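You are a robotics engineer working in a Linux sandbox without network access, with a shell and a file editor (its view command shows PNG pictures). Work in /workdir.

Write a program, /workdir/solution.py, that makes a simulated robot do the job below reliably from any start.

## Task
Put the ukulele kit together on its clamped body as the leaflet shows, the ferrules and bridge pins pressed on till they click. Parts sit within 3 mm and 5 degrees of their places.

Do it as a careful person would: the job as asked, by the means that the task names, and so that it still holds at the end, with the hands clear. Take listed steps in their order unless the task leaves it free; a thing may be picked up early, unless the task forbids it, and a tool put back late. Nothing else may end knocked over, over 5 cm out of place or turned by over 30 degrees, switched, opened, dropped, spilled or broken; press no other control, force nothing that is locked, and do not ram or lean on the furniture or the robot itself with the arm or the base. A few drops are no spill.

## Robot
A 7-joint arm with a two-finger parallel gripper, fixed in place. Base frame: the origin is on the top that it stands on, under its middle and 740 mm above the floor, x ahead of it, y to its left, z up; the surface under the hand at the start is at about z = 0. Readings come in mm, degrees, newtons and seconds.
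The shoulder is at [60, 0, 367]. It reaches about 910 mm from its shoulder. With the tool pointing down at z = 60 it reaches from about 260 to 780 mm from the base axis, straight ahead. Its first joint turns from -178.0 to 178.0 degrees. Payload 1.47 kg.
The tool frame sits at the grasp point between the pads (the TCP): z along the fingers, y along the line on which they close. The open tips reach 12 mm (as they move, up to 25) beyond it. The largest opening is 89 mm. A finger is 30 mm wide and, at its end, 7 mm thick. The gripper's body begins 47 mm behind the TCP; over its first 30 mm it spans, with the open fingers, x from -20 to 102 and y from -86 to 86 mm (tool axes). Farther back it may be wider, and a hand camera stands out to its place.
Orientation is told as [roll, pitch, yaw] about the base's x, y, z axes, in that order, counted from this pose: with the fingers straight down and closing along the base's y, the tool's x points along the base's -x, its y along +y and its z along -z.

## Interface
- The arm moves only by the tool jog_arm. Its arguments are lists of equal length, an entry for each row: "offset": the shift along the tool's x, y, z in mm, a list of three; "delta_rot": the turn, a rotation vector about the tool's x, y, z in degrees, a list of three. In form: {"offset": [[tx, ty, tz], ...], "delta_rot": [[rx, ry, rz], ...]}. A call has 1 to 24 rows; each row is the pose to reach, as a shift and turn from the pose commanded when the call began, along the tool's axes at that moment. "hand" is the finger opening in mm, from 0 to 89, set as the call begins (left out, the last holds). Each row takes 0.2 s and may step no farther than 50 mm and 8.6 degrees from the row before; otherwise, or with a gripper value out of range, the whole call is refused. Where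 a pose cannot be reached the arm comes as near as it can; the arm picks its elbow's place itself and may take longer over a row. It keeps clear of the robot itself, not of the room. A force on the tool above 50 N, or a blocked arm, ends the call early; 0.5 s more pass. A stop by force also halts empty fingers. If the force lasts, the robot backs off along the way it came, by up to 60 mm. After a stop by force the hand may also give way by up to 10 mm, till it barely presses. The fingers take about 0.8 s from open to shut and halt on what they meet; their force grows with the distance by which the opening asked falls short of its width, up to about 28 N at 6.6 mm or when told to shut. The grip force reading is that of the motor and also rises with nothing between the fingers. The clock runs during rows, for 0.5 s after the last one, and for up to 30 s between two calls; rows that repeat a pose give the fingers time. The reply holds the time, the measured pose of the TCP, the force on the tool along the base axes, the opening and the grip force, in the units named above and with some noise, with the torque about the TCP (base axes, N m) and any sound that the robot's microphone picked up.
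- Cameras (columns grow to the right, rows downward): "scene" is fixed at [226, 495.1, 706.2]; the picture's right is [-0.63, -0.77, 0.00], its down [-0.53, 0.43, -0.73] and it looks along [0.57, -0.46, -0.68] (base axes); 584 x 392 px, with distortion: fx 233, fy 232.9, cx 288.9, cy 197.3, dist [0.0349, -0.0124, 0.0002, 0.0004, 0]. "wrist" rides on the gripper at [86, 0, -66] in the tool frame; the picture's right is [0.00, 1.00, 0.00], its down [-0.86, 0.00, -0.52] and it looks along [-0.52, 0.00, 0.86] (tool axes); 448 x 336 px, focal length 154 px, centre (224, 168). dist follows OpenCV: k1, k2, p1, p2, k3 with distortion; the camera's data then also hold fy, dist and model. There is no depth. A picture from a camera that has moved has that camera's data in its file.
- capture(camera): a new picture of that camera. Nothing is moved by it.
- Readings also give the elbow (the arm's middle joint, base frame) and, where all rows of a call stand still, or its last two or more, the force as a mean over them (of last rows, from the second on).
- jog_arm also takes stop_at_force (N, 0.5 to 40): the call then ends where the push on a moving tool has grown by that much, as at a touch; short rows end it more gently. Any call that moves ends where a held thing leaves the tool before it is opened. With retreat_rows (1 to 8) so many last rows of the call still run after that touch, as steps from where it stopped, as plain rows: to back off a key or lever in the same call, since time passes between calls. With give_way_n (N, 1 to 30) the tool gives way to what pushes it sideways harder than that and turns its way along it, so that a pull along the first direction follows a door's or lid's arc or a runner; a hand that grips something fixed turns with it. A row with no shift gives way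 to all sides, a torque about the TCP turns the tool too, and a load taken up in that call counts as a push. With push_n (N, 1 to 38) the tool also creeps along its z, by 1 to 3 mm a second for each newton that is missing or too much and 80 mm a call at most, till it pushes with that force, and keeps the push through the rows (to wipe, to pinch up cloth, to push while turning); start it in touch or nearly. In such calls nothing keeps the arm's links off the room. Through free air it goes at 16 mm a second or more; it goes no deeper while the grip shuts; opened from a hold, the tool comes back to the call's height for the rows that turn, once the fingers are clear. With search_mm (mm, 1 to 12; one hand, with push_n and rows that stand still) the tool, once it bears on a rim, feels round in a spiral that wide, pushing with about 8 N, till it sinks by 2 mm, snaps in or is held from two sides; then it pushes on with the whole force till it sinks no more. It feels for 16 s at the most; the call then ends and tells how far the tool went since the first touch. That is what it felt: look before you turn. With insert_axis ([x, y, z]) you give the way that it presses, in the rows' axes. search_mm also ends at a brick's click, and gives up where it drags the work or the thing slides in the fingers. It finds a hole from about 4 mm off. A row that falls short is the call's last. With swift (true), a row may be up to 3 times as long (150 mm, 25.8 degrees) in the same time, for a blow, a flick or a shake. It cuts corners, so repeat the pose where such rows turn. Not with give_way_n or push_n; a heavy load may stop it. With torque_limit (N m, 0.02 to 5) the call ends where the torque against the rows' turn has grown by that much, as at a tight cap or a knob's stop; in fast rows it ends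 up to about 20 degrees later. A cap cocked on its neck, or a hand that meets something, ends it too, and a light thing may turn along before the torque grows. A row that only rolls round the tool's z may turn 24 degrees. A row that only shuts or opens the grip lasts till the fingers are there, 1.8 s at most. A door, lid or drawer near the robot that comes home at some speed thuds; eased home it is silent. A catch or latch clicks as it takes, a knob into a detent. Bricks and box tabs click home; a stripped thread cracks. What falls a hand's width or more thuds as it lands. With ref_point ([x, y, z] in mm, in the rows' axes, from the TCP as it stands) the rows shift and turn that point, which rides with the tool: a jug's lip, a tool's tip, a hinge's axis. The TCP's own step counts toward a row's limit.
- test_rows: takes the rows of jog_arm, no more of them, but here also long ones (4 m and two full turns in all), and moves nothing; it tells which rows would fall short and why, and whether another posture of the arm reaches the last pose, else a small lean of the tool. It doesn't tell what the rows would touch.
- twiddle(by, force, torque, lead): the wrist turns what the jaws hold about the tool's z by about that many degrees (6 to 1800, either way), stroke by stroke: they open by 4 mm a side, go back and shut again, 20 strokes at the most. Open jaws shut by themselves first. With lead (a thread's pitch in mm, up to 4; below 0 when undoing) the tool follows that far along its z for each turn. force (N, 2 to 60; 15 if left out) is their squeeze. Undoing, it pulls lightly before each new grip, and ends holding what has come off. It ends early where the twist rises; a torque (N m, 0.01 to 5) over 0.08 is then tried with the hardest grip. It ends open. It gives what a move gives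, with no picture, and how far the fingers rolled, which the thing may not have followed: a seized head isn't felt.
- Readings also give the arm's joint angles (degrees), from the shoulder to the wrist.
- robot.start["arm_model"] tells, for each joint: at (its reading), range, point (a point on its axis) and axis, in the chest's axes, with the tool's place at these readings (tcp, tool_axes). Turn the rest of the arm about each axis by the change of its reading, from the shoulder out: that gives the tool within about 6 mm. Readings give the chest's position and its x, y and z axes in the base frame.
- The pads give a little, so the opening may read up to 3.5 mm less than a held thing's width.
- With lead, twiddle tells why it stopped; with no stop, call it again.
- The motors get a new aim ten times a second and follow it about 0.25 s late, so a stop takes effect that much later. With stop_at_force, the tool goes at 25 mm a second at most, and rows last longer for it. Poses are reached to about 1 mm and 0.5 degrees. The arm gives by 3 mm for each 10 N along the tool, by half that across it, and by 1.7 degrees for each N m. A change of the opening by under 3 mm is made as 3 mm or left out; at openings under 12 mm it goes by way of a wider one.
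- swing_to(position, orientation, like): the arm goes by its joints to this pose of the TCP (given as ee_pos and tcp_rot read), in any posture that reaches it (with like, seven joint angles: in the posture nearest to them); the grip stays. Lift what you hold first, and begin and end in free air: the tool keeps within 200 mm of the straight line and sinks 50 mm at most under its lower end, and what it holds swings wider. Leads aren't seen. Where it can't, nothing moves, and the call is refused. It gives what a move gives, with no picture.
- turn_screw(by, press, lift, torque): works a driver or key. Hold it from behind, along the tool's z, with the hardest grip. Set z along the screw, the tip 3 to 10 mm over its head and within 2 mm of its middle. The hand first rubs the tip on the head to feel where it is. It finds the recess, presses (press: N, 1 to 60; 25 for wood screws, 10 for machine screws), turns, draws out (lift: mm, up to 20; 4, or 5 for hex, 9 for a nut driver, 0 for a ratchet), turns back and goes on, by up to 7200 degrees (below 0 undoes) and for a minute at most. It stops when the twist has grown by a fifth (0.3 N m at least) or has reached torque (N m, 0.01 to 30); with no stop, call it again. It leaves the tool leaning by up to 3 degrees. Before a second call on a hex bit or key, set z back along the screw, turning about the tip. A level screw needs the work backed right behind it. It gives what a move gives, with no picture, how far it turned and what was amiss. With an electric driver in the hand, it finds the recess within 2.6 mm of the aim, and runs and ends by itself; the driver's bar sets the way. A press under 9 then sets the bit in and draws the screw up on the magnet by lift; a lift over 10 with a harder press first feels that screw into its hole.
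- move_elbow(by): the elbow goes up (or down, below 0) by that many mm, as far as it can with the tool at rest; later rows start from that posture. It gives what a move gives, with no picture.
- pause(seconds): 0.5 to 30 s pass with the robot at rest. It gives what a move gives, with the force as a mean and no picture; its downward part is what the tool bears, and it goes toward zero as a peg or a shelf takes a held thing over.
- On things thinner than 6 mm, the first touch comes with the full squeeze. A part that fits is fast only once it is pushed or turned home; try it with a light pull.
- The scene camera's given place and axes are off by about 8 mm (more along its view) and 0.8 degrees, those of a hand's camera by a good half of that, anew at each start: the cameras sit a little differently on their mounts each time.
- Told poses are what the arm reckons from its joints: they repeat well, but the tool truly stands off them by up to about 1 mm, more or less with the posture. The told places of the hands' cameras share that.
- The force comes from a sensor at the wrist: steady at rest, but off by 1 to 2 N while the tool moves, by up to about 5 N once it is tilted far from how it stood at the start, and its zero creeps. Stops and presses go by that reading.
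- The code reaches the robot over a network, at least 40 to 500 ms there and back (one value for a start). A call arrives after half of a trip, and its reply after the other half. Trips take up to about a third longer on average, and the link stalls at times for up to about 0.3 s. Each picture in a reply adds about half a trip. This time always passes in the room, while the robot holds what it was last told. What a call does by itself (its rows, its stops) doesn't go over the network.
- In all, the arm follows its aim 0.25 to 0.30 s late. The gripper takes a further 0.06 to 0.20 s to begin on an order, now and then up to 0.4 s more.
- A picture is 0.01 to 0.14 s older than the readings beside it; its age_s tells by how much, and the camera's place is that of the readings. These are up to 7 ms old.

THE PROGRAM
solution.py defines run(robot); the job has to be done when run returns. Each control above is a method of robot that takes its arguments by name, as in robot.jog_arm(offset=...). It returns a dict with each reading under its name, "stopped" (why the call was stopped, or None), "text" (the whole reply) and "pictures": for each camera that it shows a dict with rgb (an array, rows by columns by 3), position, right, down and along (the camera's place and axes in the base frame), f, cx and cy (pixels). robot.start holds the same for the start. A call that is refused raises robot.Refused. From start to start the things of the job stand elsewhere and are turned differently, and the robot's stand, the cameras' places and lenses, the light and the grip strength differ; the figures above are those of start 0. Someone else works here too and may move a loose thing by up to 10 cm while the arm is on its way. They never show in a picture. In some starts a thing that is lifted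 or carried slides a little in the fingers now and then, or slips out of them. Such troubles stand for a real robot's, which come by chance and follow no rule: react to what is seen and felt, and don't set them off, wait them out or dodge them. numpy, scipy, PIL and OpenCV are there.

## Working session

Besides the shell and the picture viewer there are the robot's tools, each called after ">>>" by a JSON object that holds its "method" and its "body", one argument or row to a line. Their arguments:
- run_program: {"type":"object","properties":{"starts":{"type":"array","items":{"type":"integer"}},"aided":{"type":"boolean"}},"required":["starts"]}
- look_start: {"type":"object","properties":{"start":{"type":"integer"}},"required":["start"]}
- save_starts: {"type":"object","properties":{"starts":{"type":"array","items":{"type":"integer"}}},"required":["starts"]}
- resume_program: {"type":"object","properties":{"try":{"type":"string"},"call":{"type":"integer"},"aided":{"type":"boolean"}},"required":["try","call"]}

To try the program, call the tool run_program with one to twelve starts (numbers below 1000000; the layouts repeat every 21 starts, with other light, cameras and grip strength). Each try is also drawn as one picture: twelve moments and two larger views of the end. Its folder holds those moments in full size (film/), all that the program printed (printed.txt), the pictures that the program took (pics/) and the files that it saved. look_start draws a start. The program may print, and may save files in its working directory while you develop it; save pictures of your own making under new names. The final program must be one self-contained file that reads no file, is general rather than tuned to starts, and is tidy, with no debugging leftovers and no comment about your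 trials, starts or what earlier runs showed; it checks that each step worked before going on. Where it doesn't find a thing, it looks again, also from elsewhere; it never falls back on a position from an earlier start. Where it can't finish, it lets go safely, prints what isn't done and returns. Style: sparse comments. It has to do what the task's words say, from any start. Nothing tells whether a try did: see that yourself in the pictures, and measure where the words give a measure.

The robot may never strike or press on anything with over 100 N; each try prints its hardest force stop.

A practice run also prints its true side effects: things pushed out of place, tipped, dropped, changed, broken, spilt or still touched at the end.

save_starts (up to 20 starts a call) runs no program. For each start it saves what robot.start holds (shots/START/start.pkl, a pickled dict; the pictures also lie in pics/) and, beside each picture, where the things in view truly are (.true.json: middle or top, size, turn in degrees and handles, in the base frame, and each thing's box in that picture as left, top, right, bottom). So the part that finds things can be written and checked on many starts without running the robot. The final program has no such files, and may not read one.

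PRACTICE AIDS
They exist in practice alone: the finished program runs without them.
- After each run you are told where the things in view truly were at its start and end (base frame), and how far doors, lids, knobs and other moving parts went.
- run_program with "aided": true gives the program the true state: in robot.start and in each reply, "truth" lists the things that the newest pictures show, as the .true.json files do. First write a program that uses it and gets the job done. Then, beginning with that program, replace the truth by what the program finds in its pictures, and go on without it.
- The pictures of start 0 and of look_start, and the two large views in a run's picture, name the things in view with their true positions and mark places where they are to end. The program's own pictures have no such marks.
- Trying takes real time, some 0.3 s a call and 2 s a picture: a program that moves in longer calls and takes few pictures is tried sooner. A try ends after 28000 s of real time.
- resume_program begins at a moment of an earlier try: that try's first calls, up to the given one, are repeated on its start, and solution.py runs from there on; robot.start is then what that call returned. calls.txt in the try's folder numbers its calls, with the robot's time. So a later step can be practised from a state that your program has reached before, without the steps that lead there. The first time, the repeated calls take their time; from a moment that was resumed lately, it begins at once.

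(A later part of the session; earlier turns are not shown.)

```bash
cd /workdir; cat src/p3_vision.py
```

```text
# ---------------------------------------------------------------- seeing

def camera_pose(picture):
    pose = at(*picture["position"])
    u, _, vt = np.linalg.svd(np.array([picture["right"], picture["down"], picture["along"]]).T)
    pose[:3, :3] = u @ vt
    return pose


class View:
    """A picture with its camera's pose and the things that are known to block its sight."""

    def __init__(self, picture, correction=np.eye(4)):
        self.rgb = picture["rgb"].astype(np.float32)
        self.light = (self.rgb / 255) ** 2.2
        self.focal = picture["f"]
        self.centre = np.array([picture["cx"], picture["cy"]]) - 0.5
        self.distortion = picture.get("dist", (0, 0))
        self.size = np.array(self.rgb.shape[1::-1])
        self.told = camera_pose(picture)
        self.pose = self.told @ correction
        self.tool, self.hand, self.blockers, self.tones = None, [], [], {}

    def pixels(self, local):
        flat = local[..., :2] / np.maximum(local[..., 2:], 1)
        r2 = np.minimum((flat ** 2).sum(-1, keepdims=True), 4)
        return flat * (1 + self.distortion[0] * r2 + self.distortion[1] * r2 ** 2) * self.focal + self.centre

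    def sees(self, points, margin=3):
        local = apply(inv(self.pose), points)
        uv = self.pixels(local)
        seen = (local[:, 2] > 15) & (uv >= margin).all(1) & (uv <= self.size - 1 - margin).all(1)
        seen[seen] = ~hidden_by(self.blockers, self.pose[:3, 3], points[seen])
        return seen

    def sample(self, image, points):
        uv = self.pixels(apply(inv(self.pose), points)).astype(np.float32)
        grid = uv.reshape(-1, uv.shape[-2], 2)
        out = cv2.remap(image, grid[..., 0], grid[..., 1], cv2.INTER_LINEAR, borderMode=cv2.BORDER_REPLICATE)
        return out.reshape(*uv.shape[:-1], -1)

    def tone(self, name):
        """How much each pixel looks like that material, by its colour relative to the table top."""
        if name not in self.tones:
            log = np.log(cv2.GaussianBlur(self.rgb, (0, 0), 0.6) + 4)
            hues = np.dstack([log[..., 0] - log[..., 2], log[..., 0] - log[..., 1], log.mean(2)])
            lit = hues[hues[..., 2] > min(3.6, np.median(hues[..., 2]) - 0.01)]
            table = lit[lit[:, 0] < np.percentile(lit[:, 0], 3) + 0.15]
            self.tones[name] = tone_map(hues - np.median(table, axis=0).astype(np.float32), name)
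        return self.tones[name]

    def trace(self, group, pose):
        """The visible samples: their points, what lies beyond, their pixels and outward normals in the picture."""
        camera = inv(pose) @ self.pose
        point, along = group["point"], group["along"]
        sight = unit(camera[:3, 3] - point)
        face, wall = (sight * group["face"]).sum(1) > 0, (sight * group["wall"]).sum(1) > 0
        flank = unit(np.cross(along, sight)) * group["radius"][:, None]
        is_round = group["radius"] != 0
        outward = np.where(is_round[:, None], flank, np.where(face[:, None], group["wall"], group["face"]))
        point = point + flank
        use = (is_round | np.where(group["rim"], face, face != wall)) & self.sees(apply(pose, point), 5)
        point, along, outward, beyond = point[use], along[use], outward[use], group["beyond"][use]
        uv, ahead, beside = (self.pixels(apply(inv(camera), point + 0.1 * way)) for way in (0, along, outward))
        normal = unit(ahead - uv)[:, ::-1] * (-1, 1)
        return point, beyond, uv, normal * np.sign(((beside - uv) * normal).sum(1))[:, None]

    def contrast(self, group, pose, tone):
        """How much more of the tone there is just inside the model's outline than just outside."""
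        _, beyond, uv, normal = self.trace(group, pose)
        uv, normal = uv[beyond == EITHER], normal[beyond == EITHER]
        if len(uv) < 10:
            return np.nan
        inside, outside = (map_coordinates(self.tone(tone), (uv + way * normal).T[::-1], order=1) for way in (-2, 2))
        return np.mean(inside - outside)

    def match(self, group, pose, reach):
        """Finds the picture's edge beside each visible sample; errors are in pixels, outwards."""
        point, beyond, uv, normal = self.trace(group, pose)
        if not len(point):
            return None
        camera, tangent = inv(pose) @ self.pose, normal[:, ::-1] * (-1, 1)
        local = apply(inv(camera), point)
        steps = np.arange(-reach - 2, reach + 2.01, 0.25)
        profile = 0
        for aside in (-0.7, 0, 0.7):
            grid = ((uv + aside * tangent)[:, None] + normal[:, None] * steps[:, None]).astype(np.float32)
            profile = profile + cv2.remap(self.light, grid[..., 0], grid[..., 1], cv2.INTER_CUBIC,
                                          borderMode=cv2.BORDER_REPLICATE) / 3
        fall = -4 * gaussian_filter1d(255 * np.maximum(profile, 0) ** (1 / 2.2), 2.4, axis=1, order=1)
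        strength = np.linalg.norm(fall, axis=2)
        peak = np.zeros(strength.shape, bool)
        peak[:, 1:-1] = (strength[:, 1:-1] >= strength[:, 2:]) & (strength[:, 1:-1] > strength[:, :-2])
        merit = strength * peak * (fall.sum(2) * beyond[:, None] >= 0) * (np.abs(steps) <= reach + 0.25)
        rows = np.arange(len(uv))
        best = (merit * np.exp(-0.85 * (steps / reach) ** 2)).argmax(1)

        # Blur mixes light, not grey levels, so the edge is placed in linear light.
        slope = np.linalg.norm(gaussian_filter1d(profile, 2.4, axis=1, order=1), axis=2)
        near = np.abs(np.arange(len(steps)) - best[:, None]) <= 3
        top = np.clip((slope * near).argmax(1), 1, len(steps) - 2)
        a, b, c = (slope[rows, top + k] for k in (-1, 0, 1))
        error = steps[top] + 0.25 * np.clip(0.5 * (a - c) / np.minimum(a - 2 * b + c, -1e-9), -1, 1)

        pull = np.c_[normal, -(normal * local[:, :2]).sum(1) / local[:, 2]] * self.focal / local[:, 2:]
        contrast = merit[rows, best]
        return Match(error, contrast ** 2 / (contrast ** 2 + 30), np.sign(fall[rows, best].sum(1)),
                     point, pull @ camera[:3, :3].T, -np.c_[pull, np.radians(np.cross(local, pull))])

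    def support(self, group, pose, tolerance=0.8):
        """The number of visible samples, and how many of them lie on an edge."""
        found = self.match(group, pose, 2)
        if found is None:
            return 0, 0
        return len(found.error), int(((np.abs(found.error) < tolerance) & (found.weight > 0.35)).sum())


Match = namedtuple("Match", "error weight sign point pull camera_pull")
Fit = namedtuple("Fit", "pose share close count doubt correction")

LEVEL, ON_TABLE, ASKEW = (3, 3, 0.05, 0.05, 0.05, 10), (8, 8, 1.0, 0.1, 0.1, 5), (8, 8, 8, 5, 5, 5)
FINE, WIDE = (3, 2, 1.5, 1.5), (8, 6, 4, 3, 2, 1.5, 1.5)


def refine(group, views, guess, spread=ON_TABLE, reaches=FINE, pivot=(0, 0, 0), calibrate=False):
    """Fits an edge model to the views. spread is the guess's uncertainty along and about its own axes.

    The arm's reckoning drifts as it moves, so the result holds where the last view was taken.
    With calibrate, the camera's offset on its mount is fitted too.
    """
    apart = [50 if calibrate else gap(view.told, views[-1].told)[0] for view in views]
    slack = np.outer(np.clip(apart, 0.1, 200), (0.005,) * 3 + (0.001,) * 3)
    mount = (5,) * 3 + (0.5,) * 3 if calibrate else (1e-3,) * 6
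    prior = np.r_[spread, 0.15, mount, slack.ravel()] ** -2.0
    state, normal = np.zeros(len(prior)), np.diag(prior)
    pivot = np.array(pivot, float)
    poses = [view.pose for view in views]

    def posed():
        for k, view in enumerate(views):
            view.pose = poses[k] @ twist(state[7:13] + state[13 + 6 * k:19 + 6 * k])
        return guess @ at(*pivot) @ twist(state) @ at(*-pivot)

    for reach in reaches:
        pose, rows, errors, weights = posed(), [], [], []
        for k, view in enumerate(views):
            found = view.match(group, pose, reach)
            if found is not None:
                row = np.zeros((len(found.error), len(prior)))
                row[:, :7] = np.c_[found.pull, np.radians(np.cross(found.point - pivot, found.pull)), found.sign]
                row[:, 7:13] = row[:, 13 + 6 * k:19 + 6 * k] = found.camera_pull
                rows.append(row)
                errors.append(found.error - found.sign * state[6])
                weights.append(found.weight / 0.4 ** 2)
        if not rows:
            break
        rows, errors, weights = np.concatenate(rows), np.concatenate(errors), np.concatenate(weights)
        step = np.zeros(len(prior))
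        for scale in reach / np.array([1, 2, 3, 4, 5]):
            weighted = rows.T * (weights / (1 + ((errors - rows @ step) / scale) ** 2))
            normal = weighted @ rows + np.diag(prior)
            step = np.linalg.solve(normal, weighted @ errors - prior * state)
        state += step
    pose = posed()
    count, good = np.sum([view.support(group, pose) for view in views], axis=0)
    close = support(group, views, pose, 0.4)
    for view, original in zip(views, poses):
        view.pose = original
    return Fit(pose, good / max(count, 1), close, count, np.sqrt(np.diag(np.linalg.inv(normal)))[:6], twist(state[7:13]))


def support(group, views, pose, tolerance=0.8):
    count, good = np.sum([view.support(group, pose, tolerance) for view in views], axis=0)
    return good / max(count, 1)


def measure(part, views, guess, reaches=FINE, pivot=(0, 0, 0)):
    """Fits a part that most likely lies level, but may lie askew."""
    small = part.name in FALLEN
    fit = refine(part.edges, views, level_about(guess, pivot), LEVEL if small else ON_TABLE, reaches, pivot)
    if fit.share < 0.85 and not small:
        other = refine(part.edges, views, guess, ASKEW, reaches[:2] + reaches, pivot)
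        rise = np.ptp(np.array(part.outline) @ other.pose[2, :2])
        if other.share > fit.share + 0.06 and rise > 5.5 and other.pose[2, 3] > depth_of(part) - 3:
            return other
    return fit._replace(pose=level_about(fit.pose, pivot))


def tone_map(colours, tone):
    warm, red, bright = np.moveaxis(colours, -1, 0)
    thing, mahogany = ramp(warm, 0.1, 0.35), ramp(red, 0.5, 0.68)
    if tone == "mahogany":
        return mahogany
    if tone == "rosewood":
        return ramp(warm, 0.2, 0.42) * ramp(warm, 0.95, 0.75) * (0.5 + 0.5 * ramp(bright, 0.1, -0.3))
    if tone == "spruce":
        return 0.5 * ramp(warm - red, 0.1, 0.45) * (1 - mahogany) + 0.5 * ramp(bright, -0.6, 0.4)
    if tone == "maple":
        return thing * (1 - mahogany) * (0.5 + 0.5 * ramp(bright, -0.6, -0.1))
    if tone == "beech":
        return 0.5 * thing + 0.5 * ramp(warm, 0.6, 0.9) * (1 - mahogany)
    if tone == "carving":
        return ramp(cv2.GaussianBlur(np.abs(bright - cv2.GaussianBlur(bright, (0, 0), 2)), (0, 0), 1), 0.02, 0.1)
    if tone == "brass":
        return ramp(warm - red, 0.6, 0.9)
    return ramp(warm, 0.08, 0.2) * ramp(warm, 0.7, 0.55) * ramp(bright, -0.3, 0.1)


def top_view(views, tone, frame, half, cell):
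    """The tone on the frame's plane, from whichever view sees each cell best; NaN where none does."""
    u, v = (np.arange(-h, h + 1e-6, cell) for h in half)
    ground = apply(frame, np.stack(np.meshgrid(u, v, [0.0]), -1)[:, :, 0])
    out, best = np.full(ground.shape[:2], np.nan, np.float32), np.full(ground.shape[:2], np.inf)
    for view in views:
        distance = np.linalg.norm(ground - view.pose[:3, 3], axis=2)
        better = view.sees(ground.reshape(-1, 3), 1).reshape(best.shape) & (distance < best)
        out[better] = view.sample(view.tone(tone), ground)[..., 0][better]
        best[better] = distance[better]
    return out


def candidates(part, views, frame, half, cell=2.0, count=4, margin=10.0):
    """Level poses on the frame's plane where the part's footprint stands out, best first."""
    tone = top_view(views, part.tone, frame, half, cell)
    known = ~np.isnan(tone)
    tone = np.where(known, tone, 0.3).astype(np.float32)
    outline = np.array(part.outline, float)
    middle = (outline.min(0) + outline.max(0)) / 2
    radii = np.linalg.norm(outline - middle, axis=1)
    size = int((radii.max() + margin) / cell) + 2
    is_round = len(outline) > 8 and np.ptp(radii) < 1
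    score, angle = np.full(tone.shape, -1.0, np.float32), np.zeros(tone.shape)
    for yaw in np.arange(0, 360, 360 if is_round else np.clip(np.degrees(2.5 * cell / radii.max()), 3, 15)):
        inside = np.zeros((2 * size + 1,) * 2, np.uint8)
        corners = (outline - middle) @ at(yaw=yaw)[:2, :2].T / cell + size
        cv2.fillPoly(inside, [np.round(corners * 16).astype(np.int32)], 1, shift=4)
        around = (cv2.distanceTransform(1 - inside, cv2.DIST_L2, 3) * cell <= margin) & (inside == 0)
        core = (cv2.distanceTransform(inside, cv2.DIST_L2, 3) * cell <= 2.5 * margin) & (inside == 1)
        response = cv2.filter2D(tone, -1, (core / core.sum() - around / around.sum()).astype(np.float32),
                                borderType=cv2.BORDER_REPLICATE)
        angle[response > score] = yaw
        score = np.maximum(score, response)
    found = []
    for _ in range(count):
        row, column = np.unravel_index(score.argmax(), score.shape)
        pose = frame @ at(column * cell - half[0], row * cell - half[1], 0, angle[row, column]) @ at(*-middle)
        found.append((float(score[row, column]), pose))
        cv2.circle(score, (int(column), int(row)), int(min(radii.max(), 40) / cell) + 1, -1.0, -1)
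    return found


def specks(tone, views, frame, half, cell=2.0):
    """How much a small thing of that tone stands out on the frame's plane, in all views that see the place."""
    scores = []
    for view in views:
        picture = top_view([view], tone, frame, half, cell)
        seen = (~np.isnan(picture)).astype(np.float32)
        core, around = (cv2.GaussianBlur(np.nan_to_num(picture), (0, 0), size / cell)
                        / (cv2.GaussianBlur(seen, (0, 0), size / cell) + 1e-6) for size in (2, 10))
        scores.append(np.where(seen > 0, core - around, np.inf))
    score = np.min(scores, axis=0) * np.where(np.isfinite(scores).sum(0) > 1, 1, 0.6)
    return np.where(np.isfinite(score), score, 0)


def carving_angle(view, pose):
    """How far the rosette's twelve petals are turned from the pose's x axis."""
    radii, angles = np.arange(8, 19.5, 0.5), np.radians(np.arange(0, 360, 2.0))
    points = radii[:, None, None] * np.c_[np.cos(angles), np.sin(angles), 0 * angles]
    grey = view.sample(view.rgb.mean(2), apply(pose, points))[..., 0]
    wave = np.cos(2 * np.pi * (radii - 10.7) / 7.5) @ grey @ np.exp(12j * angles)
    return np.degrees(np.angle(wave)) / 12
```

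```bash
cd /workdir; sed -n 1,330p src/p6_job.py
```

```text
# ---------------------------------------------------------------- the job

LEANS, LOW_LEANS = range(-44, 53, 4), range(-44, 65, 4)
TRIAL_SHIFTS = [(0, 0), (-1.1, 0), (1.1, 0), (0, 1.1), (0, -1.1), (0, 0), (-2.2, 0), (2.2, 0), (-1.3, 1.5), (1.3, -1.5)]
NECK_SHIFTS = [(-0.5, 0), (-1, 0.6), (-1, -0.6), (-1.8, 0)]
ATTEMPTS, LIFT = 6, 20
Choice = namedtuple("Choice", "cost grip tool spin way")


def sideways(tool, x, y, z=0.0):
    """The tool pose shifted level along its own x and y, and up."""
    along_y = unit(tool[:3, 1] * (1, 1, 0))
    return at(*(x * np.cross(Z, along_y) + y * along_y + z * Z)) @ tool


def opening_for(grip):
    return min(89.0, max(grip.width + 10, 14))


def tools_for(grips, leans=LEANS):
    """(cost, grip, tool pose in the part's frame) for each way to apply the grips. A shallow bite slips off."""
    options = []
    for grip in grips:
        for lean in grip.leans[:1] if grip.leans else leans:
            tool, overhang = tool_for(grip, lean)
            if overhang <= (0.6 * grip.depth if grip.depth > 0 else 2.5):
                shallow = np.clip(overhang + 3.8 - grip.depth, 0, overhang) * (grip.depth > 0)
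                options.append((grip.cost + abs(lean) / 6 + 2 * shallow, grip, tool))
    return options


class Job(Bench):
    def __init__(self, robot):
        super().__init__(robot)
        self.done = set()
        self.held = self.pinch = None
        self.missed, self.barred = [], []

    def seat(self, step):
        return self.pose_of(step.base) @ step.seat

    # ------------------------------------------------------------ taking a part

    def choose(self, name, grips, seat=None, planned=()):
        """The way to take the part that best suits where it lies and, if given, its seat."""
        (part, pose), options = self.thing(name), []
        for cost, grip, tool in tools_for(grips, LOW_LEANS if seat is None else LEANS):
            placing = 0 if seat is None else strain(seat @ tool)
            for spin in range(0, 360, part.symmetry):
                pick = pose @ at(yaw=spin) @ tool
                total = cost + placing + strain(pick) + 0.5 * (spin == part.symmetry == 180)
                if total < np.inf and all(gap(pick, other)[0] > 12 or gap(pick, other)[1] > 6 for other in self.barred):
                    roll = abs(polar(pick)[3] - (180 if seat is None else polar(seat @ tool)[3]))
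                    again = sum(gap(pick, other)[0] < 15 and abs(pick[:3, 1] @ other[:3, 1]) > 0.8 for other in self.missed)
                    total += min(strain(sideways(pick, -60, 0, 30)), 2) / 4 + roll / 400 + 2 * again
                    options.append((total, grip, tool, spin))
        boxes, best = self.obstacles(name) + list(planned), Choice(np.inf, None, None, 0, Z)
        for total, grip, tool, spin in sorted(options, key=lambda option: option[0]):
            if total >= best.cost:
                break
            hand, pick = hand_cloud(opening_for(grip)), pose @ at(yaw=spin) @ tool
            slanted = name not in self.stock and pick[2, 2] > -0.87
            for way in [Z] + [pick[:3, 2] / pick[2, 2]] * int(slanted):
                ends = [at(*3 * way) @ pick, at(*LIFT * way) @ pick] + ([] if seat is None else [at(z=3) @ seat @ tool])
                if all(clearance(boxes, hand, end) > 1.2 for end in ends):
                    room = min(clearance(boxes, hand[hand[:, 2] < -25], end) for end in ends)
                    cost = total + 12 * ramp(room, 12, 3)
                    if room > 3 and cost < best.cost and self.arm.can_reach([pick, ends[1]], opening_for(grip)):
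                        best = Choice(cost, grip, tool, spin, way)
        if best.grip: note("choose", round(best[0], 2), tuple(best.grip), best.spin, polar(pose @ at(yaw=best.spin) @ best.tool).round(), seat is None or polar(seat @ best.tool).round(), "" if best.way is Z else "slant")  #DEV
        return best

    def peek(self, hover, x, y):
        """A picture from beside the hover pose."""
        shifts = itertools.product((1, 0.6, 0.3), (8, 40, 80), (1, -1) if y else (1,))
        options = [(k / 2, sideways(hover, x * share, y * side, rise)) for k, (share, rise, side) in enumerate(shifts)]
        return [self.arm.look()] if self.visit(options, 6) else []

    def sight(self, name, grip, tool, way):
        """Hovers over the part and measures it from close by."""
        anchor, views = HOLDER.name if name in self.stock else name, []
        for _ in range(3):
            part, pose = self.thing(name)
            hover, pinch = at(*(grip.depth + 14) * way) @ pose @ tool, apply(pose, (grip.x, grip.y, 0))
            if not views:
                eye = apply(hover, self.arm.mount[:3, 3]) - pinch
                views = self.peek(hover, -np.hypot(*eye[:2]) * (0.4 if length_of(part) > 150 else 0.9), 0)
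            try:
                self.travel(hover)
            except Unreachable:
                self.barred.append(pose @ tool)
                raise
            views.append(self.arm.look())
            model, before = self.where[anchor]
            fit = measure(model, self.screened(views, anchor), before, (4,) + FINE, apply(inv(before), pinch))
            note("source", fit.share, views[-1].contrast(model.edges, fit.pose, model.tone), fit.count, delta(before, fit.pose), fit.pose[:3, 3]); keep(name + "_src", views, source=fit.pose, item=pose)  #DEV
            stray = model.name in FALLEN
            if (fit.share < 0.4 or views[-1].contrast(model.edges, fit.pose, model.tone) < 0.1 if stray else
                    fit.share < 0.6 or support(model.edges, views[-1:], fit.pose) < 0.5):
                self.blanks.append(pinch)
                raise Moved(f"the {anchor} is not where it was")
            spin = wrap(yaw_of(before) - yaw_of(fit.pose)) if model.symmetry < 30 else 0
            if model is ROSETTE:
                spin = carving_angle(views[0], fit.pose)
            self.where[anchor] = model, fit.pose @ at(yaw=spin)
            if gap(self.pose_of(name), pose)[0] < 4:
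                break
        pose = self.pose_of(name)
        if name in self.stock:
            spread = (0.5, 0.5, 0.1, 0.1, 0.1, 0.01 if part.symmetry < 180 else 0.5)
            fit = refine(part.edges, self.screened(views, name), pose, spread)
            note("item", fit.share, fit.count, support(part.edges, views[-1:], fit.pose), delta(pose, fit.pose))  #DEV
            if fit.share < 0.5 or support(part.edges, views[-1:], fit.pose) < 0.4:
                self.forget(name, pose[:3, 3])
                raise Trouble(f"the {name} is not in the holder")
            pose = levelled(fit.pose)
        return pose

    def pick(self, name, choice):
        """Takes the part and lifts it."""
        arm, (_, grip, tool, spin, way) = self.arm, choice
        if grip is None:
            raise Unreachable(f"the {name} cannot be reached")
        known = self.stock if name in self.stock else self.where
        part, place = known[name]
        known[name] = part, place @ at(yaw=spin)
        arm.fingers(opening_for(grip))
        pose = self.sight(name, grip, tool, way)
        arm.settle(at(*(grip.depth + 5) * way) @ pose @ tool, within=0.5, hop=6)
        arm.nudge(pose @ tool, 2, stop_at_force=7)
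        if arm.pose[2, 3] > (pose @ tool)[2, 3] + 0.35 and not arm.reading["stopped"]:
            arm.nudge(pose @ tool, 0.5, stop_at_force=5)
        note("at", delta(pose @ tool, arm.pose), arm.force)  #DEV
        if gap(arm.pose, pose @ tool)[0] > 2.2:
            (self.missed if arm.reading["stopped"] else self.barred).append(pose @ tool)
            raise Moved(f"the fingers could not get down to the {name}")
        if part is FALLEN.get(part.name) and depth_of(part) - grip.depth < 1 and arm.touch(4, 2):
            note("floor", self.tip_level() + depth_of(part) - pose[2, 3], arm.force)  #DEV
            pose = at(*pose[:2, 3], self.tip_level() + depth_of(part), yaw_of(pose))
        arm.fingers(0)
        note("closed", arm.width, arm.reading["gripper_force"], arm.force)  #DEV
        if abs(arm.width - grip.width) > 2.5:
            self.missed.append(pose @ tool)
            self.blanks.append(apply(pose, (grip.x, grip.y, 0)))
            raise Moved(f"the fingers did not get hold of the {name}")
        held = inv(arm.pose) @ pose
        held[1, 3] -= apply(held, (grip.x, grip.y, 0))[1]
        self.forget(name, pose[:3, 3])
        self.lifted.add(name)
        self.pinch = apply(held, (grip.x, grip.y, -grip.depth / 2))
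        self.hold(part, held)
        arm.grasp = arm.width
        arm.shift(LIFT * way, 3)

    def hold(self, part, held):
        self.held, self.load = held, moved(held, part.boxes)

    def release(self):
        self.arm.grasp, self.held, self.load = None, None, []
        self.arm.fingers(min(89, max(self.arm.width + 8, 14)))
        self.arm.shift((0, 0, 18), 5)

    def put_down(self, name, part, lean=None):
        """Sets the held part on a free piece of the table. With a lean it is let go tilted, and tips over."""
        arm, boxes, points, options = self.arm, self.obstacles(), self.points(), []
        spots = apply(self.body, [(x, y, -60) for x in range(-480, 401, 30) for y in range(-180, 151, 30)])
        dx, dy, _ = (spots - SHOULDER).T
        costs = (120 / np.clip(box_distance(boxes, spots), 1, 120) + np.abs(np.hypot(dx, dy) - 480) / 120
                 + 2 * ramp(np.abs(np.degrees(np.arctan2(dy, dx))), 50, 80)
                 + np.linalg.norm(spots - arm.pose[:3, 3], axis=1) / 600
                 + sum(np.linalg.norm(spots - before, axis=1) < 70 for before in self.trail[name]) / 2)
        attitude = inv(self.held) if lean is None else turn(Y * lean) @ DOWN @ at(*-self.pinch)
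        regrips = [self.held @ tool_for(grip, *(grip.leans or [0])[:1])[0] for grip in part.grips[:2] if lean is None]
        for k, yaw in itertools.product(np.argsort(costs)[:30], ALL_ROUND):
            tool = at(*spots[k], yaw) @ attitude
            tool[2, 3] += 14 - apply(tool, points)[:, 2].min()
            if box_distance(boxes, apply(tool, [-170 * Z, -247 * Z])).min() > 90:
                options.append((costs[k] + sum(min(strain(tool @ regrip), 3) for regrip in regrips), tool))
        if not self.visit(options, 10):
            raise Trouble(f"there is no room to set the {name} down")
        arm.shift((0, 0, -6), 3, stop_at_force=4)
        arm.touch(18)
        arm.shift((0, 0, 0.5))
        pose = arm.pose @ self.held
        note("put down", polar(arm.pose).round(), pose[:3, 3])  #DEV
        self.trail[name].append(apply(pose, middle_of(part)))
        self.release()

    def stand_on_rim(self, name, part):
        """Stands the held part at the soundboard's edge, where the leaning fingers have room below it."""
        arm = self.arm
        self.hold(part, self.held @ side_lie(part))
        below = depth_of(part) + apply(inv(self.held), (-15, 0, tip_depth(arm.width)))[2]
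        inset = below / np.tan(np.radians(tilt_of(self.held @ DOWN))) - np.max(part.outline, 0)[0] - 1.5
        places = self.body @ np.array(body_rims()) @ at(-inset, 0, depth_of(part))
        hovers = [self.above(place, 22) for place in places]
        others, points = self.obstacles("body"), self.points()
        if not self.visit([(strain(at(z=-22) @ hover), hover) for hover in hovers
                           if clearance(others, points, at(z=-22) @ hover) > 5], 3):
            raise Trouble(f"there is no room to stand the {name} up")
        arm.settle(at(z=-18) @ arm.aim, self.held[:3, 3], 0.4)
        keep("fold1" + part.name, [arm.look()], held=self.held)  #DEV
        arm.touch(9, 2)
        pose = levelled(arm.pose @ self.held)
        note("stand", inset, polar(arm.pose).round(), pose[2, 3] - places[0][2, 3], arm.force)  #DEV
        self.release()
        self.where[name] = part, at(*pose[:2, 3], places[0][2, 3], yaw_of(pose))

    def swing_path(self, lean):
        """The tool's poses, in the frame of the soundboard's edge, that turn the held pin upright."""
        stages = [(angle, lean) for angle in np.arange(lean, 90.1, 7.5)]
        stages += [(90, less) for less in np.arange(lean - 7.5, -0.1, -7.5)]
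        grasp = inv(self.held @ at(*PIN_PIVOT))
        path = [at(yaw=180) @ at(*-apply(turn(Y * angle), PIN_CONTACT) - 6 * Z) @ turn(Y * lean) @ grasp
                for angle, lean in stages]
        return path + [at(-1) @ path[-1]]

    def swing_upright(self):
        """Bears the held pin against the side of the clamped body, so that it turns between the pads."""
        arm, pivot = self.arm, self.held @ at(*PIN_PIVOT)
        others, points = self.obstacles("body"), self.points()
        for lean in (45, 37.5, 30):
            path = self.swing_path(lean)
            hover = at(2.5, 0, 14) @ path[0]
            rims = [(max(strain(rim @ pose) for pose in path[::3]), rim) for rim in self.body @ np.array(body_rims())]
            if self.visit([(cost, rim @ hover) for cost, rim in rims if cost < np.inf
                           and all(clearance(others, points, rim @ pose) > 5 for pose in path[::3])], 3):
                break
        else:
            raise Trouble("there is no room to turn the pin upright")
        rim = arm.aim @ inv(hover)
        arm.settle(rim @ hover, hop=5)
        arm.nudge(rim @ at(2.5) @ path[0], 2)
        note("fold", lean, polar(arm.pose).round(), arm.reading["joint angles"], arm.force, rim[:3, 0])  #DEV
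        arm.force_along([rim @ pose for pose in path])
        self.hold(PIN, pivot @ turn(Y * 90) @ at(*-PIN_PIVOT) @ side_lie(PIN))
        self.pinch = pivot[:3, 3]
        arm.line(rim @ at(5) @ path[-1], 2)
        arm.shift((0, 0, 22), 4)
        arm.shift(-9 * rim[:3, 0])

    def stands_in_hand(self, step):
        """Whether the swung pin has come upright. If so, reckons its yaw so that the hand has room at its seat."""
        before = self.held
        if self.in_hand(step.part, self.arm.look(), np.arange(-90, 26, 5)) < 0.55 or gap(before, self.held)[1] > 28:
            return False
        boxes, hand, options = self.obstacles(), hand_cloud(self.arm.width + 8), []
        for yaw in range(0, 360, 15):
            tool = at(z=3) @ self.seat(step) @ inv(self.held @ at(yaw=yaw))
            options.append((strain(tool) + 3 * ramp(clearance(boxes, hand, tool), 2.5, 0), yaw))
        self.hold(step.part, self.held @ at(yaw=min(options)[1]))
        return True

    def find(self, step):
        self.arm.fingers(89)
        if step.name in self.lifted and LEAFLET.name not in self.where:
            self.find_leaflet()
        if step.name in self.stock:
            self.find_large(HOLDER)
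        elif step.part.name in FALLEN:
            self.find_small(step.name, step.part)
        else:
            self.find_large(step.part)

    def fetch(self, step, search):
        """Gets the part into the hand, held as its seat needs it."""
        name, part = step.name, step.part
        search = search or name not in self.stock or HOLDER.name not in self.where
        for count in range(7):
            if search:
                self.find(step)
            lie, search = self.thing(name)[0], True
            choice = self.choose(name, lie.grips, self.seat(step) if lie is part else None)
            if choice.cost > (1e3 if count else 8):
                spare = self.choose(name, any_grips(lie))
                if spare.cost + 4 < choice.cost:
                    self.pick(name, spare)
                    self.put_down(name, lie)
                    continue
            self.pick(name, choice)
            if lie is part:
                return
            if part is NUT or part is SADDLE:
                self.stand_on_rim(name, part)
                search = False
            elif choice.grip.leans:
                self.put_down(name, lie, choice.grip.leans[1])
            else:
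                self.swing_upright()
                if self.stands_in_hand(step):
                    return
                self.put_down(name, part)
        raise Trouble(f"the {name} could not be taken the right way up")

    # ------------------------------------------------------------ putting it in

    def sight_frame(self):
        """A frame at the pinch, with z along the camera's line of sight and y along the pads' travel."""
        sight = self.pinch - self.arm.mount[:3, 3]
        return at(*self.pinch) @ turn(Y * np.degrees(np.arctan2(sight[0], sight[2])))

    def in_hand(self, part, view, swings=()):
        """Measures how the part has slid along the pads. A small one shows that only across the line of sight."""
        frame, length, swung = self.sight_frame(), length_of(part), len(swings) > 0
        group, start, view.blockers = placed(inv(frame) @ self.held, part.edges), view.tool @ frame, view.hand
        spread = ((0.8, 0.3, 0.02, 0.3, 4 if swung else 0.7, 0.3) if length < 60 else
                  (0.5, 0.5, 0.5, 0.6, 0.7, 0.6) if length < 150 else (0.6, 0.5, 0.6, 0.7, 1.5, 0.7))
        fit = refine(group, [view], start, spread)
        if fit.share < 0.8 or swung:
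            slides = itertools.product(np.arange(-5, 5.1, 1 if length < 150 else 1.25),
                                       (0,) if length < 60 else np.arange(-5, 5.1, 2.5),
                                       swings if swung else np.arange(-10, 10.1, 2 if length > 150 else 5) if length > 60 else (0,))
            guesses = [(np.linalg.norm([x, z, swing / 4]), start @ at(x, 0, z) @ turn(Y * swing)) for x, z, swing in slides]
            guesses.sort(key=lambda g: g[0] / 100 - support(group, [view], g[1], 1.1))
            for _, guess in guesses[:3]:
                other = refine(group, [view], guess, spread)
                if other.share > max(fit.share + (0.2 if length < 30 and not swung else 0.08), 0.6):
                    fit = other
        note("in hand", fit.share, fit.count, delta(start, fit.pose)); keep(part.name + "_hand", [view], before=self.held, pinch=self.pinch)  #DEV
        # Edges behind the part can draw the fit away from it; then less of its tone lies within the outline.
        strayed = view.contrast(group, fit.pose, part.tone) < view.contrast(group, start, part.tone) - 0.12
        needed = max(0.45, min(support(group, [view], start) + 0.2, 0.8) * (part is PIN and not swung))
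        if strayed: note("  strayed")  #DEV
        if fit.share > needed and not strayed:
            self.hold(part, frame @ inv(start) @ fit.pose @ inv(frame) @ self.held)
            if part is ROSETTE:
                self.hold(part, self.held @ at(yaw=carving_angle(view, view.tool @ self.held)))
        return fit.share
```

```bash
cd /workdir; sed -n 331,620p src/p6_job.py; cat dev_tail.py
```

```text
    def above(self, seat, height):
        return at(z=height) @ seat @ inv(self.held)

    def proud(self, seat):
        return (self.arm.pose @ self.held)[2, 3] - seat[2, 3]

    def aim_at_seat(self, step):
        """Hovers over the seat and measures it and the held part in the same picture."""
        views = self.peek(self.above(self.seat(step), step.entry + 12), *step.peek)
        if views:
            self.in_hand(step.part, views[0])
        self.travel(self.above(self.seat(step), step.entry + 12))
        views.append(self.arm.look())
        if self.in_hand(step.part, views[-1]) < 0.45 and length_of(step.part) > 60:
            raise Trouble(f"the {step.name} has shifted too far in the fingers")
        base, spread, pivot = self.pose_of(step.base), (1.5, 1.5, 0.7, 0.1, 0.1, 0.3), step.seat[:3, 3]
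        fit = refine(step.socket, self.screened(views, step.base), base, spread, pivot=pivot)
        if fit.share < 0.72:
            fit = max([fit] + [refine(step.socket, views, base @ at(x, y), spread, pivot=pivot) for x, y in disc(2.5, 6)[1:]],
                      key=lambda other: other.share)
        note("socket", fit.share, fit.count, fit.doubt[:3], delta(base @ step.seat, fit.pose @ step.seat)); keep(step.name + "_sock", views, held=self.held, base=fit.pose)  #DEV
        return (fit.pose if fit.share > 0.55 else base) @ step.seat

    def gauge(self, step, seat):
        """Touches the part down beside its socket, to feel the slide that the camera cannot see."""
        arm, start = self.arm, self.above(seat, step.entry + 5)
        aside = (sideways(start, *step.rim) - start)[:3, 3]
        arm.line(at(*aside * np.sign(aside @ seat[:3, 0] + 0.01)) @ start, 4)
        if not arm.touch(11, 2.5):
            raise Trouble(f"the {step.name} is not held as it should be")
        error = self.proud(seat) - step.entry
        note("gauge", error, arm.force)  #DEV
        up, sight, noise = arm.pose[2, :3], self.sight_frame()[:3, 2], np.clip(error, -0.6, 0.8)
        self.hold(step.part, at(*-noise * up - (error - noise) * sight / (up @ sight)) @ self.held)
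        arm.shift((0, 0, 6), 3)

    def lower(self, step, seat):
        """Lowers the part in stages, yielding to side forces; False if it does not go in."""
        arm = self.arm
        arm.wait()
        free, clicks = arm.force, arm.clicks
        left, aside, stalls = step.entry + 2.5, seat[:3, 3] - (arm.pose @ self.held)[:3, 3], 0
        for stage in range(14):
            goal = seat.copy()
            goal[:3, 3] = (arm.pose @ self.held)[:3, 3] + (*aside[:2], -min(8, left + 4))
            arm.nudge(goal @ inv(self.held), 0.8, stop_at_force=3 if step.clicks or not stage else 8)
            arm.wait()
            if length_of(step.part) > 150:
                self.in_hand(step.part, arm.look())
            before, left = left, self.proud(seat)
            note("down", delta(seat, arm.pose @ self.held), (arm.force - free) @ seat[:3, :3])  #DEV
            stalls += 2 if step.part is NECK and left > step.entry - 1.2 else before - left < 1
            if left < 1.4 or stalls == 2 or step.clicks and before - left < 6.5:
                break
            force = (arm.force - free) * (1, 1, 0)
            aside = np.clip(force / 6, -0.5, 0.5) * (np.linalg.norm(force) > 0.6)
        if step.clicks and left > 1.4:
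            travel = arm.push(6 if step.part is PIN else 9, free)
            if step.part is PIN and (travel > 0.7 or self.proud(seat) < step.loose) and arm.clicks == clicks:
                arm.push(19, free)
        astray = np.hypot(*(arm.pose @ self.held - seat)[:2, 3]) > 2.6
        return self.proud(seat) < step.loose and not astray or arm.clicks > clicks

    def trial_seats(self, part, seat):
        """The places to try in turn. Each miss tips the neck or the rosette in the fingers, so they get few."""
        if part is NECK:
            return [seat @ at(x, y) for x, y in NECK_SHIFTS]
        return [sideways(self.above(seat, 0), x - 0.5 * (part is FERRULE), y) @ self.held
                for x, y in TRIAL_SHIFTS[:3 if part is ROSETTE else None]]

    def insert(self, step):
        arm, seat = self.arm, self.aim_at_seat(step)
        if step.rim:
            self.gauge(step, seat)
        for target in self.trial_seats(step.part, seat):
            arm.settle(self.above(target, step.entry + 2.5), self.held[:3, 3])
            note("settled", delta(seat, target)[:2], delta(at(z=step.entry + 2.5) @ seat, arm.pose @ self.held))  #DEV
            if self.lower(step, target):
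                self.release()
                self.where[step.name] = step.part, seat
                return
            arm.shift((0, 0, step.entry + 8 - self.proud(seat)), 2)
            self.in_hand(step.part, arm.look())
        raise Trouble(f"the {step.name} would not go in")

    def press(self, step, clicks):
        """Pushes the part home with the fingertips, and checks its height."""
        arm, seat = self.arm, self.pose_of(step.name)
        arm.fingers(step.presses[0].width)
        hover = at(z=10) @ seat
        if not self.visit([(cost * 1.5, hover @ tool) for cost, _, tool in tools_for(step.presses)], 0.3):
            raise Trouble(f"the {step.name} cannot be pressed")
        arm.settle(arm.aim, (0, 0, 25), 0.35 if step.clicks else 1, 5)
        arm.wait()
        free = arm.force
        arm.touch(14)
        for force in (30, 38) if step.clicks else (6, 22):
            arm.push(force, free)
            height = self.tip_level() - seat[2, 3] + step.presses[0].depth
            note("press", force, arm.width, height)  #DEV
            if (arm.clicks > clicks or height < -3) if step.clicks else height < 1.5:
                break
        if step.part is FERRULE:
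            arm.fingers(16)
        arm.shift((0, 0, 45), 9)
        if step.clicks and arm.clicks == clicks:
            raise Trouble(f"the {step.name} did not click")
        if not step.clicks and not -3.5 < height < 2:
            raise Trouble(f"the {step.name} does not sit flush")

    def tip_level(self):
        return apply(self.arm.pose, [(x, 0, tip_depth(self.arm.width)) for x in (15, -15)])[:, 2].min()

    def in_place(self, step, views):
        """Whether the views show the part in its seat; if so, notes just where."""
        part, seat = step.part, self.seat(step)
        spread = (1, 1, 0.3, 0.1, 0.1, 0.01 if part.symmetry < 180 else 0.5)
        fit = max((refine(part.edges, self.screened(views, step.name), at(z=rise) @ seat, spread)
                   for rise in ((0, 3, 6) if part is PIN else (0,))), key=lambda other: other.share)
        spin = carving_angle(views[-1], fit.pose) if part is ROSETTE else 0
        note("in place", step.name, fit.share, fit.count, delta(seat, fit.pose), spin); keep(step.name + "_done", views, seat=seat)  #DEV
        if fit.share < 0.55:
            return False
        fits = np.hypot(*(fit.pose - seat)[:2, 3]) < 2.3 and abs(spin + wrap(yaw_of(fit.pose) - yaw_of(seat))) < 3.5
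        yaw = yaw_of(seat if part is NECK else fit.pose) + spin
        self.where[step.name] = part, seat if step.clicks and fits else at(*fit.pose[:3, 3], yaw)
        return fits

    def inspect(self, step):
        self.arm.fingers(89)
        views = self.look_round(apply(self.seat(step), middle_of(step.part)), 150 + length_of(step.part) / 3, 2)
        return bool(views) and (self.in_place(step, views) or self.in_place(step, views[:1]))

    def free_hand(self, step):
        """After a mishap: sets down what is still held, and draws the hand back."""
        arm = self.arm
        for _ in range(2):
            if arm.grasp:
                try:
                    arm.shift((0, 0, step.entry + 15), 4)
                    self.put_down(step.name, step.part)
                except Trouble as trouble:
                    note("free hand:", trouble)  #DEV
                    continue
        if arm.grasp:
            arm.touch(arm.pose[2, 3])
        if self.held is not None:
            self.trail[step.name].append(apply(arm.pose @ self.held, middle_of(step.part)))
        self.release()

    def secure(self, step, clicks):
        """Presses the seated part home and checks it."""
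        if not (step.clicks and self.arm.clicks > clicks):
            self.press(step, clicks)
        if not step.clicks:
            self.arm.wait()
            if not (self.in_place(step, [self.arm.look()]) or self.inspect(step)):
                raise Trouble(f"the {step.name} is not in its place")
            if (self.pose_of(step.name) - self.seat(step))[2, 3] > 1.4:
                raise Trouble(f"the {step.name} stands proud")
        if step.name in ("neck", "ferrule 4"):
            self.true_up()

    def true_up(self):
        """The neck has some play in its dovetail. Measures where the head lies, and draws it into line."""
        arm, seat, head = self.arm, self.body @ NECK_SEAT, np.array([-243, 0, HEAD_TOP])
        for count in range(3):
            arm.fingers(89)
            views = self.screened(self.overlook(apply(seat, head), 150), NECK.name)
            fits = [refine(HEAD, views, seat @ at(y=y), (1.5, 2, 0.7, 0.1, 0.1, 0.5), pivot=head)
                    for y in (0, -3, 3, -6, 6) if views]
            fit = max(fits, key=lambda other: other.share, default=None)
            if fit is None or fit.share < 0.6:
                return
            aside = apply(inv(seat) @ fit.pose, head)[1]
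            note("head", fit.share, fit.count, delta(seat @ at(*head), fit.pose @ at(*head)), truth_neck(seat))  #DEV
            self.where[NECK.name] = NECK, seat @ at(yaw=np.degrees(aside / head[0]))
            if abs(aside) < 1.2 or count == 2:
                return
            arm.fingers(50)
            hover = at(z=24) @ seat @ at(y=-0.6 * aside * count)
            if self.visit([(cost, hover @ tool) for cost, _, tool in tools_for(NECK_PINCH)], 5):
                arm.settle(at(z=-24) @ arm.aim)
                arm.fingers(0)
                self.release()

    def near_seat(self, step):
        places = [self.centre_of(step.name)] if step.name in self.where else self.trail[step.name][-1:]
        return any(np.linalg.norm(place - apply(self.seat(step), middle_of(step.part))) < 50 for place in places)

    def take_out(self, step):
        self.pick(step.name, self.choose(step.name, step.part.grips))
        self.arm.shift((0, 0, step.entry), 3)
        self.put_down(step.name, step.part)

    def fit_part(self, step):
        """Fits one part. After a mishap it looks where the part is now, and goes on from there."""
        clicks, troubles, presses = self.arm.clicks, [], 0
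        self.missed, self.barred, self.blanks = [], [], []
        while len(troubles) < ATTEMPTS and sum(isinstance(trouble, Missing) for trouble in troubles) < 2:
            try:
                seated = bool(troubles) and self.near_seat(step) and self.inspect(step)
                if seated and presses == 2:
                    self.take_out(step)
                if not seated or presses == 2:
                    presses = 0
                    self.fetch(step, search=bool(troubles) and isinstance(troubles[-1], (Moved, Unreachable)))
                    self.insert(step)
                presses += 1
                return self.secure(step, clicks)
            except Trouble as trouble:
                note("TROUBLE", trouble); print(step.name, "-", trouble)  #DEV
                troubles.append(trouble)
                self.free_hand(step)
        raise troubles[-1]

    def prepare(self, steps):
        self.arm.shift((0, 0, max(0, 330 - self.arm.pose[2, 3])))
        self.find_body()
        self.calibrate()
        self.survey([NECK, FRETBOARD, BRIDGE, ROSETTE, HOLDER])
        for name, boxes in RESTS.items():
            if name in self.where:
                self.fixtures = self.fixtures + moved(self.pose_of(name), boxes)
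        slots = {name: iter(poses) for name, poses in IN_HOLDER.items()}
        self.stock = {step.name: (step.part, next(slots[step.part.name])) for step in steps if step.part.name in slots}

    def make_room(self, steps):
        """Moves those large parts aside that the growing ukulele would shut in."""
        seats, planned = {"body": self.body}, []
        for step in steps:
            name, grips = step.name, any_grips(step.part)
            later = self.choose(name, grips, planned=planned) if planned and name in self.where else None
            if later and later.cost > 15 and (now := self.choose(name, grips)).cost + 6 < later.cost:
                try:
                    self.pick(name, now)
                    self.put_down(name, step.part)
                except Trouble as trouble:
                    note("TROUBLE", trouble)  #DEV
                    self.free_hand(step)
                with contextlib.suppress(Trouble):
                    self.find(step)
            seats[name] = seats[step.base] @ step.seat
            planned += moved(seats[name], grown(step.part.boxes, 1))

    def assemble(self, steps):
        for step in steps:
            if ONLY and step.name not in ONLY: continue  #DEV
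            note("=====", step.name, self.arm.reading["time_s"]); DEV.update(step=step.name, job=self)  #DEV
            self.fit_part(step)
            self.done.add(step.name)

    def check_over(self, steps):
        """Looks once more at the loose parts that nothing covers, and fits again what has shifted."""
        if ONLY: return  #DEV
        note("=====", "check", self.arm.reading["time_s"])  #DEV
        bases = {step.base for step in steps}
        shifted = [step for step in steps if not step.clicks and step.name not in bases and not self.inspect(step)]
        self.done -= {step.name for step in shifted}
        self.assemble(shifted)
        self.true_up()

    def withdraw(self):
        self.arm.fingers(89)
        self.arm.shift((0, 0, max(0, 260 - self.arm.pose[2, 3])))


def run(robot):
    job, steps = Job(robot), leaflet()
    try:
        job.prepare(steps)
        note("=====", "room", job.arm.reading["time_s"])  #DEV
        job.make_room(steps)
        job.assemble(steps)
        job.check_over(steps)
    except Trouble as trouble:
        print(f"Stopped: {trouble}.")
    with contextlib.suppress(Trouble):
        job.withdraw()
    undone = [step.name for step in steps if step.name not in job.done]
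    print(f"Not done: {', '.join(undone)}." if undone else "The ukulele is put together.")


import pickle, time
np.set_printoptions(suppress=True, precision=2, linewidth=220, floatmode="fixed")
_kept = [0]
DEV = {}
_log = open('log.txt', 'w')
def note(*a):
    print(*[round(float(x), 2) if isinstance(x, (float, np.floating)) else x for x in a], flush=True, file=_log)
def delta(a, b):
    d = inv(a) @ b
    return np.r_[d[:3, 3], rotvec_of(d)]
def keep(name, views, **more):
    out = []
    for v in views:
        d = {k: x for k, x in v.__dict__.items() if k not in ("light", "rgb", "blockers", "hand", "tones")}
        d["rgb"] = v.rgb.astype(np.uint8); d["blockers"] = [tuple(b) for b in v.blockers]; d["hand"] = [tuple(b) for b in v.hand]
        out.append(d)
    _kept[0] += 1
    pickle.dump(dict(views=out, **more), open(f"k{_kept[0]:03d}_{name.replace(' ', '')}.pkl", "wb"))
def truth_in_hand(arm, held):
    t = _last.get("truth") or []
    if isinstance(t, dict): t = t.get("things", t)
    p = (arm.pose @ held)[:3, 3]
    near = [x for x in t if np.linalg.norm(np.array(x.get("centre", (0, 0, 0))) - p) < 25]
    return [(x["name"], apply(inv(arm.pose), x["centre"]), x.get("tilt"), x.get("foot_top_z")) for x in near], held[:3, 3]
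_last = {}
_listen = Arm.listen
def _l(self, reading):
    if reading.get("pictures"): _last.update(reading)
    return _listen(self, reading)
Arm.listen = _l
DROPS = {}
_rng = np.random.default_rng(int(time.time() * 1000) % 100000)
_pick = Job.pick
def _p(self, name, choice):
    part = self.thing(name)[0]
    _pick(self, name, choice)
    force_drop(self, name, part, DROPS.pop(name, None))
def force_drop(self, name, part, mode):
    arm = self.arm
    if mode == "tumble":
        grid = apply(self.body, [(x, y, -60) for x in range(-450, 401, 20) for y in range(-150, 100, 20)])
        rad = np.hypot(*(grid - SHOULDER)[:, :2].T)
        k = np.argmax(np.where(abs(rad - 450) < 130, box_distance(self.obstacles(), grid), -1))
        tilt = turn(X * 30) if part is NUT else turn(Y * 32)
        self.visit([(0, at(*grid[k][:2], 95, yaw) @ tilt @ DOWN) for yaw in range(0, 360, 20)], 5)
    elif mode == "carry":
        goal = at(z=40) @ self.seat([s for s in leaflet() if s.name == name][0]) @ inv(self.held)
        rows = arcs(arm.route(goal, self.obstacles(), self.points()))
        k = int(_rng.uniform(0, 0.9) * len(rows))
        arm.jog(rows[:k + 1])
    if mode:
        note("DEV drop", mode, arm.pose[:3, 3])
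        arm.grasp = None; arm.fingers(min(89, arm.width + 6)); arm.grasp = 200; arm.wait()
Job.pick = _p
def truth_near(p):
    t = _last.get("truth") or []
    return [(x["name"], x["centre"], x.get("yaw"), x.get("tilt")) for x in t if np.linalg.norm(np.array(x.get("centre", (0, 0, 0))) - p) < 32 and x["name"][:4] in ("bras", "brid", "bone")]
def truth_neck(seat):
    t = _last.get("truth") or []
    return [(x["centre"], x.get("yaw")) for x in t if x["name"] == "ukulele neck"]
_fit = Job.fit_part
def _f(self, step):
    if not DEV.get("go on"): return _fit(self, step)
    if step.base not in self.where or step.base in DEV.setdefault("failed", []):
        DEV["failed"].append(step.name); return
    try: _fit(self, step)
    except Trouble as t:
        print("FAILED", step.name, t); note("FAILED", step.name, t); DEV["failed"].append(step.name)
Job.fit_part = _f
```

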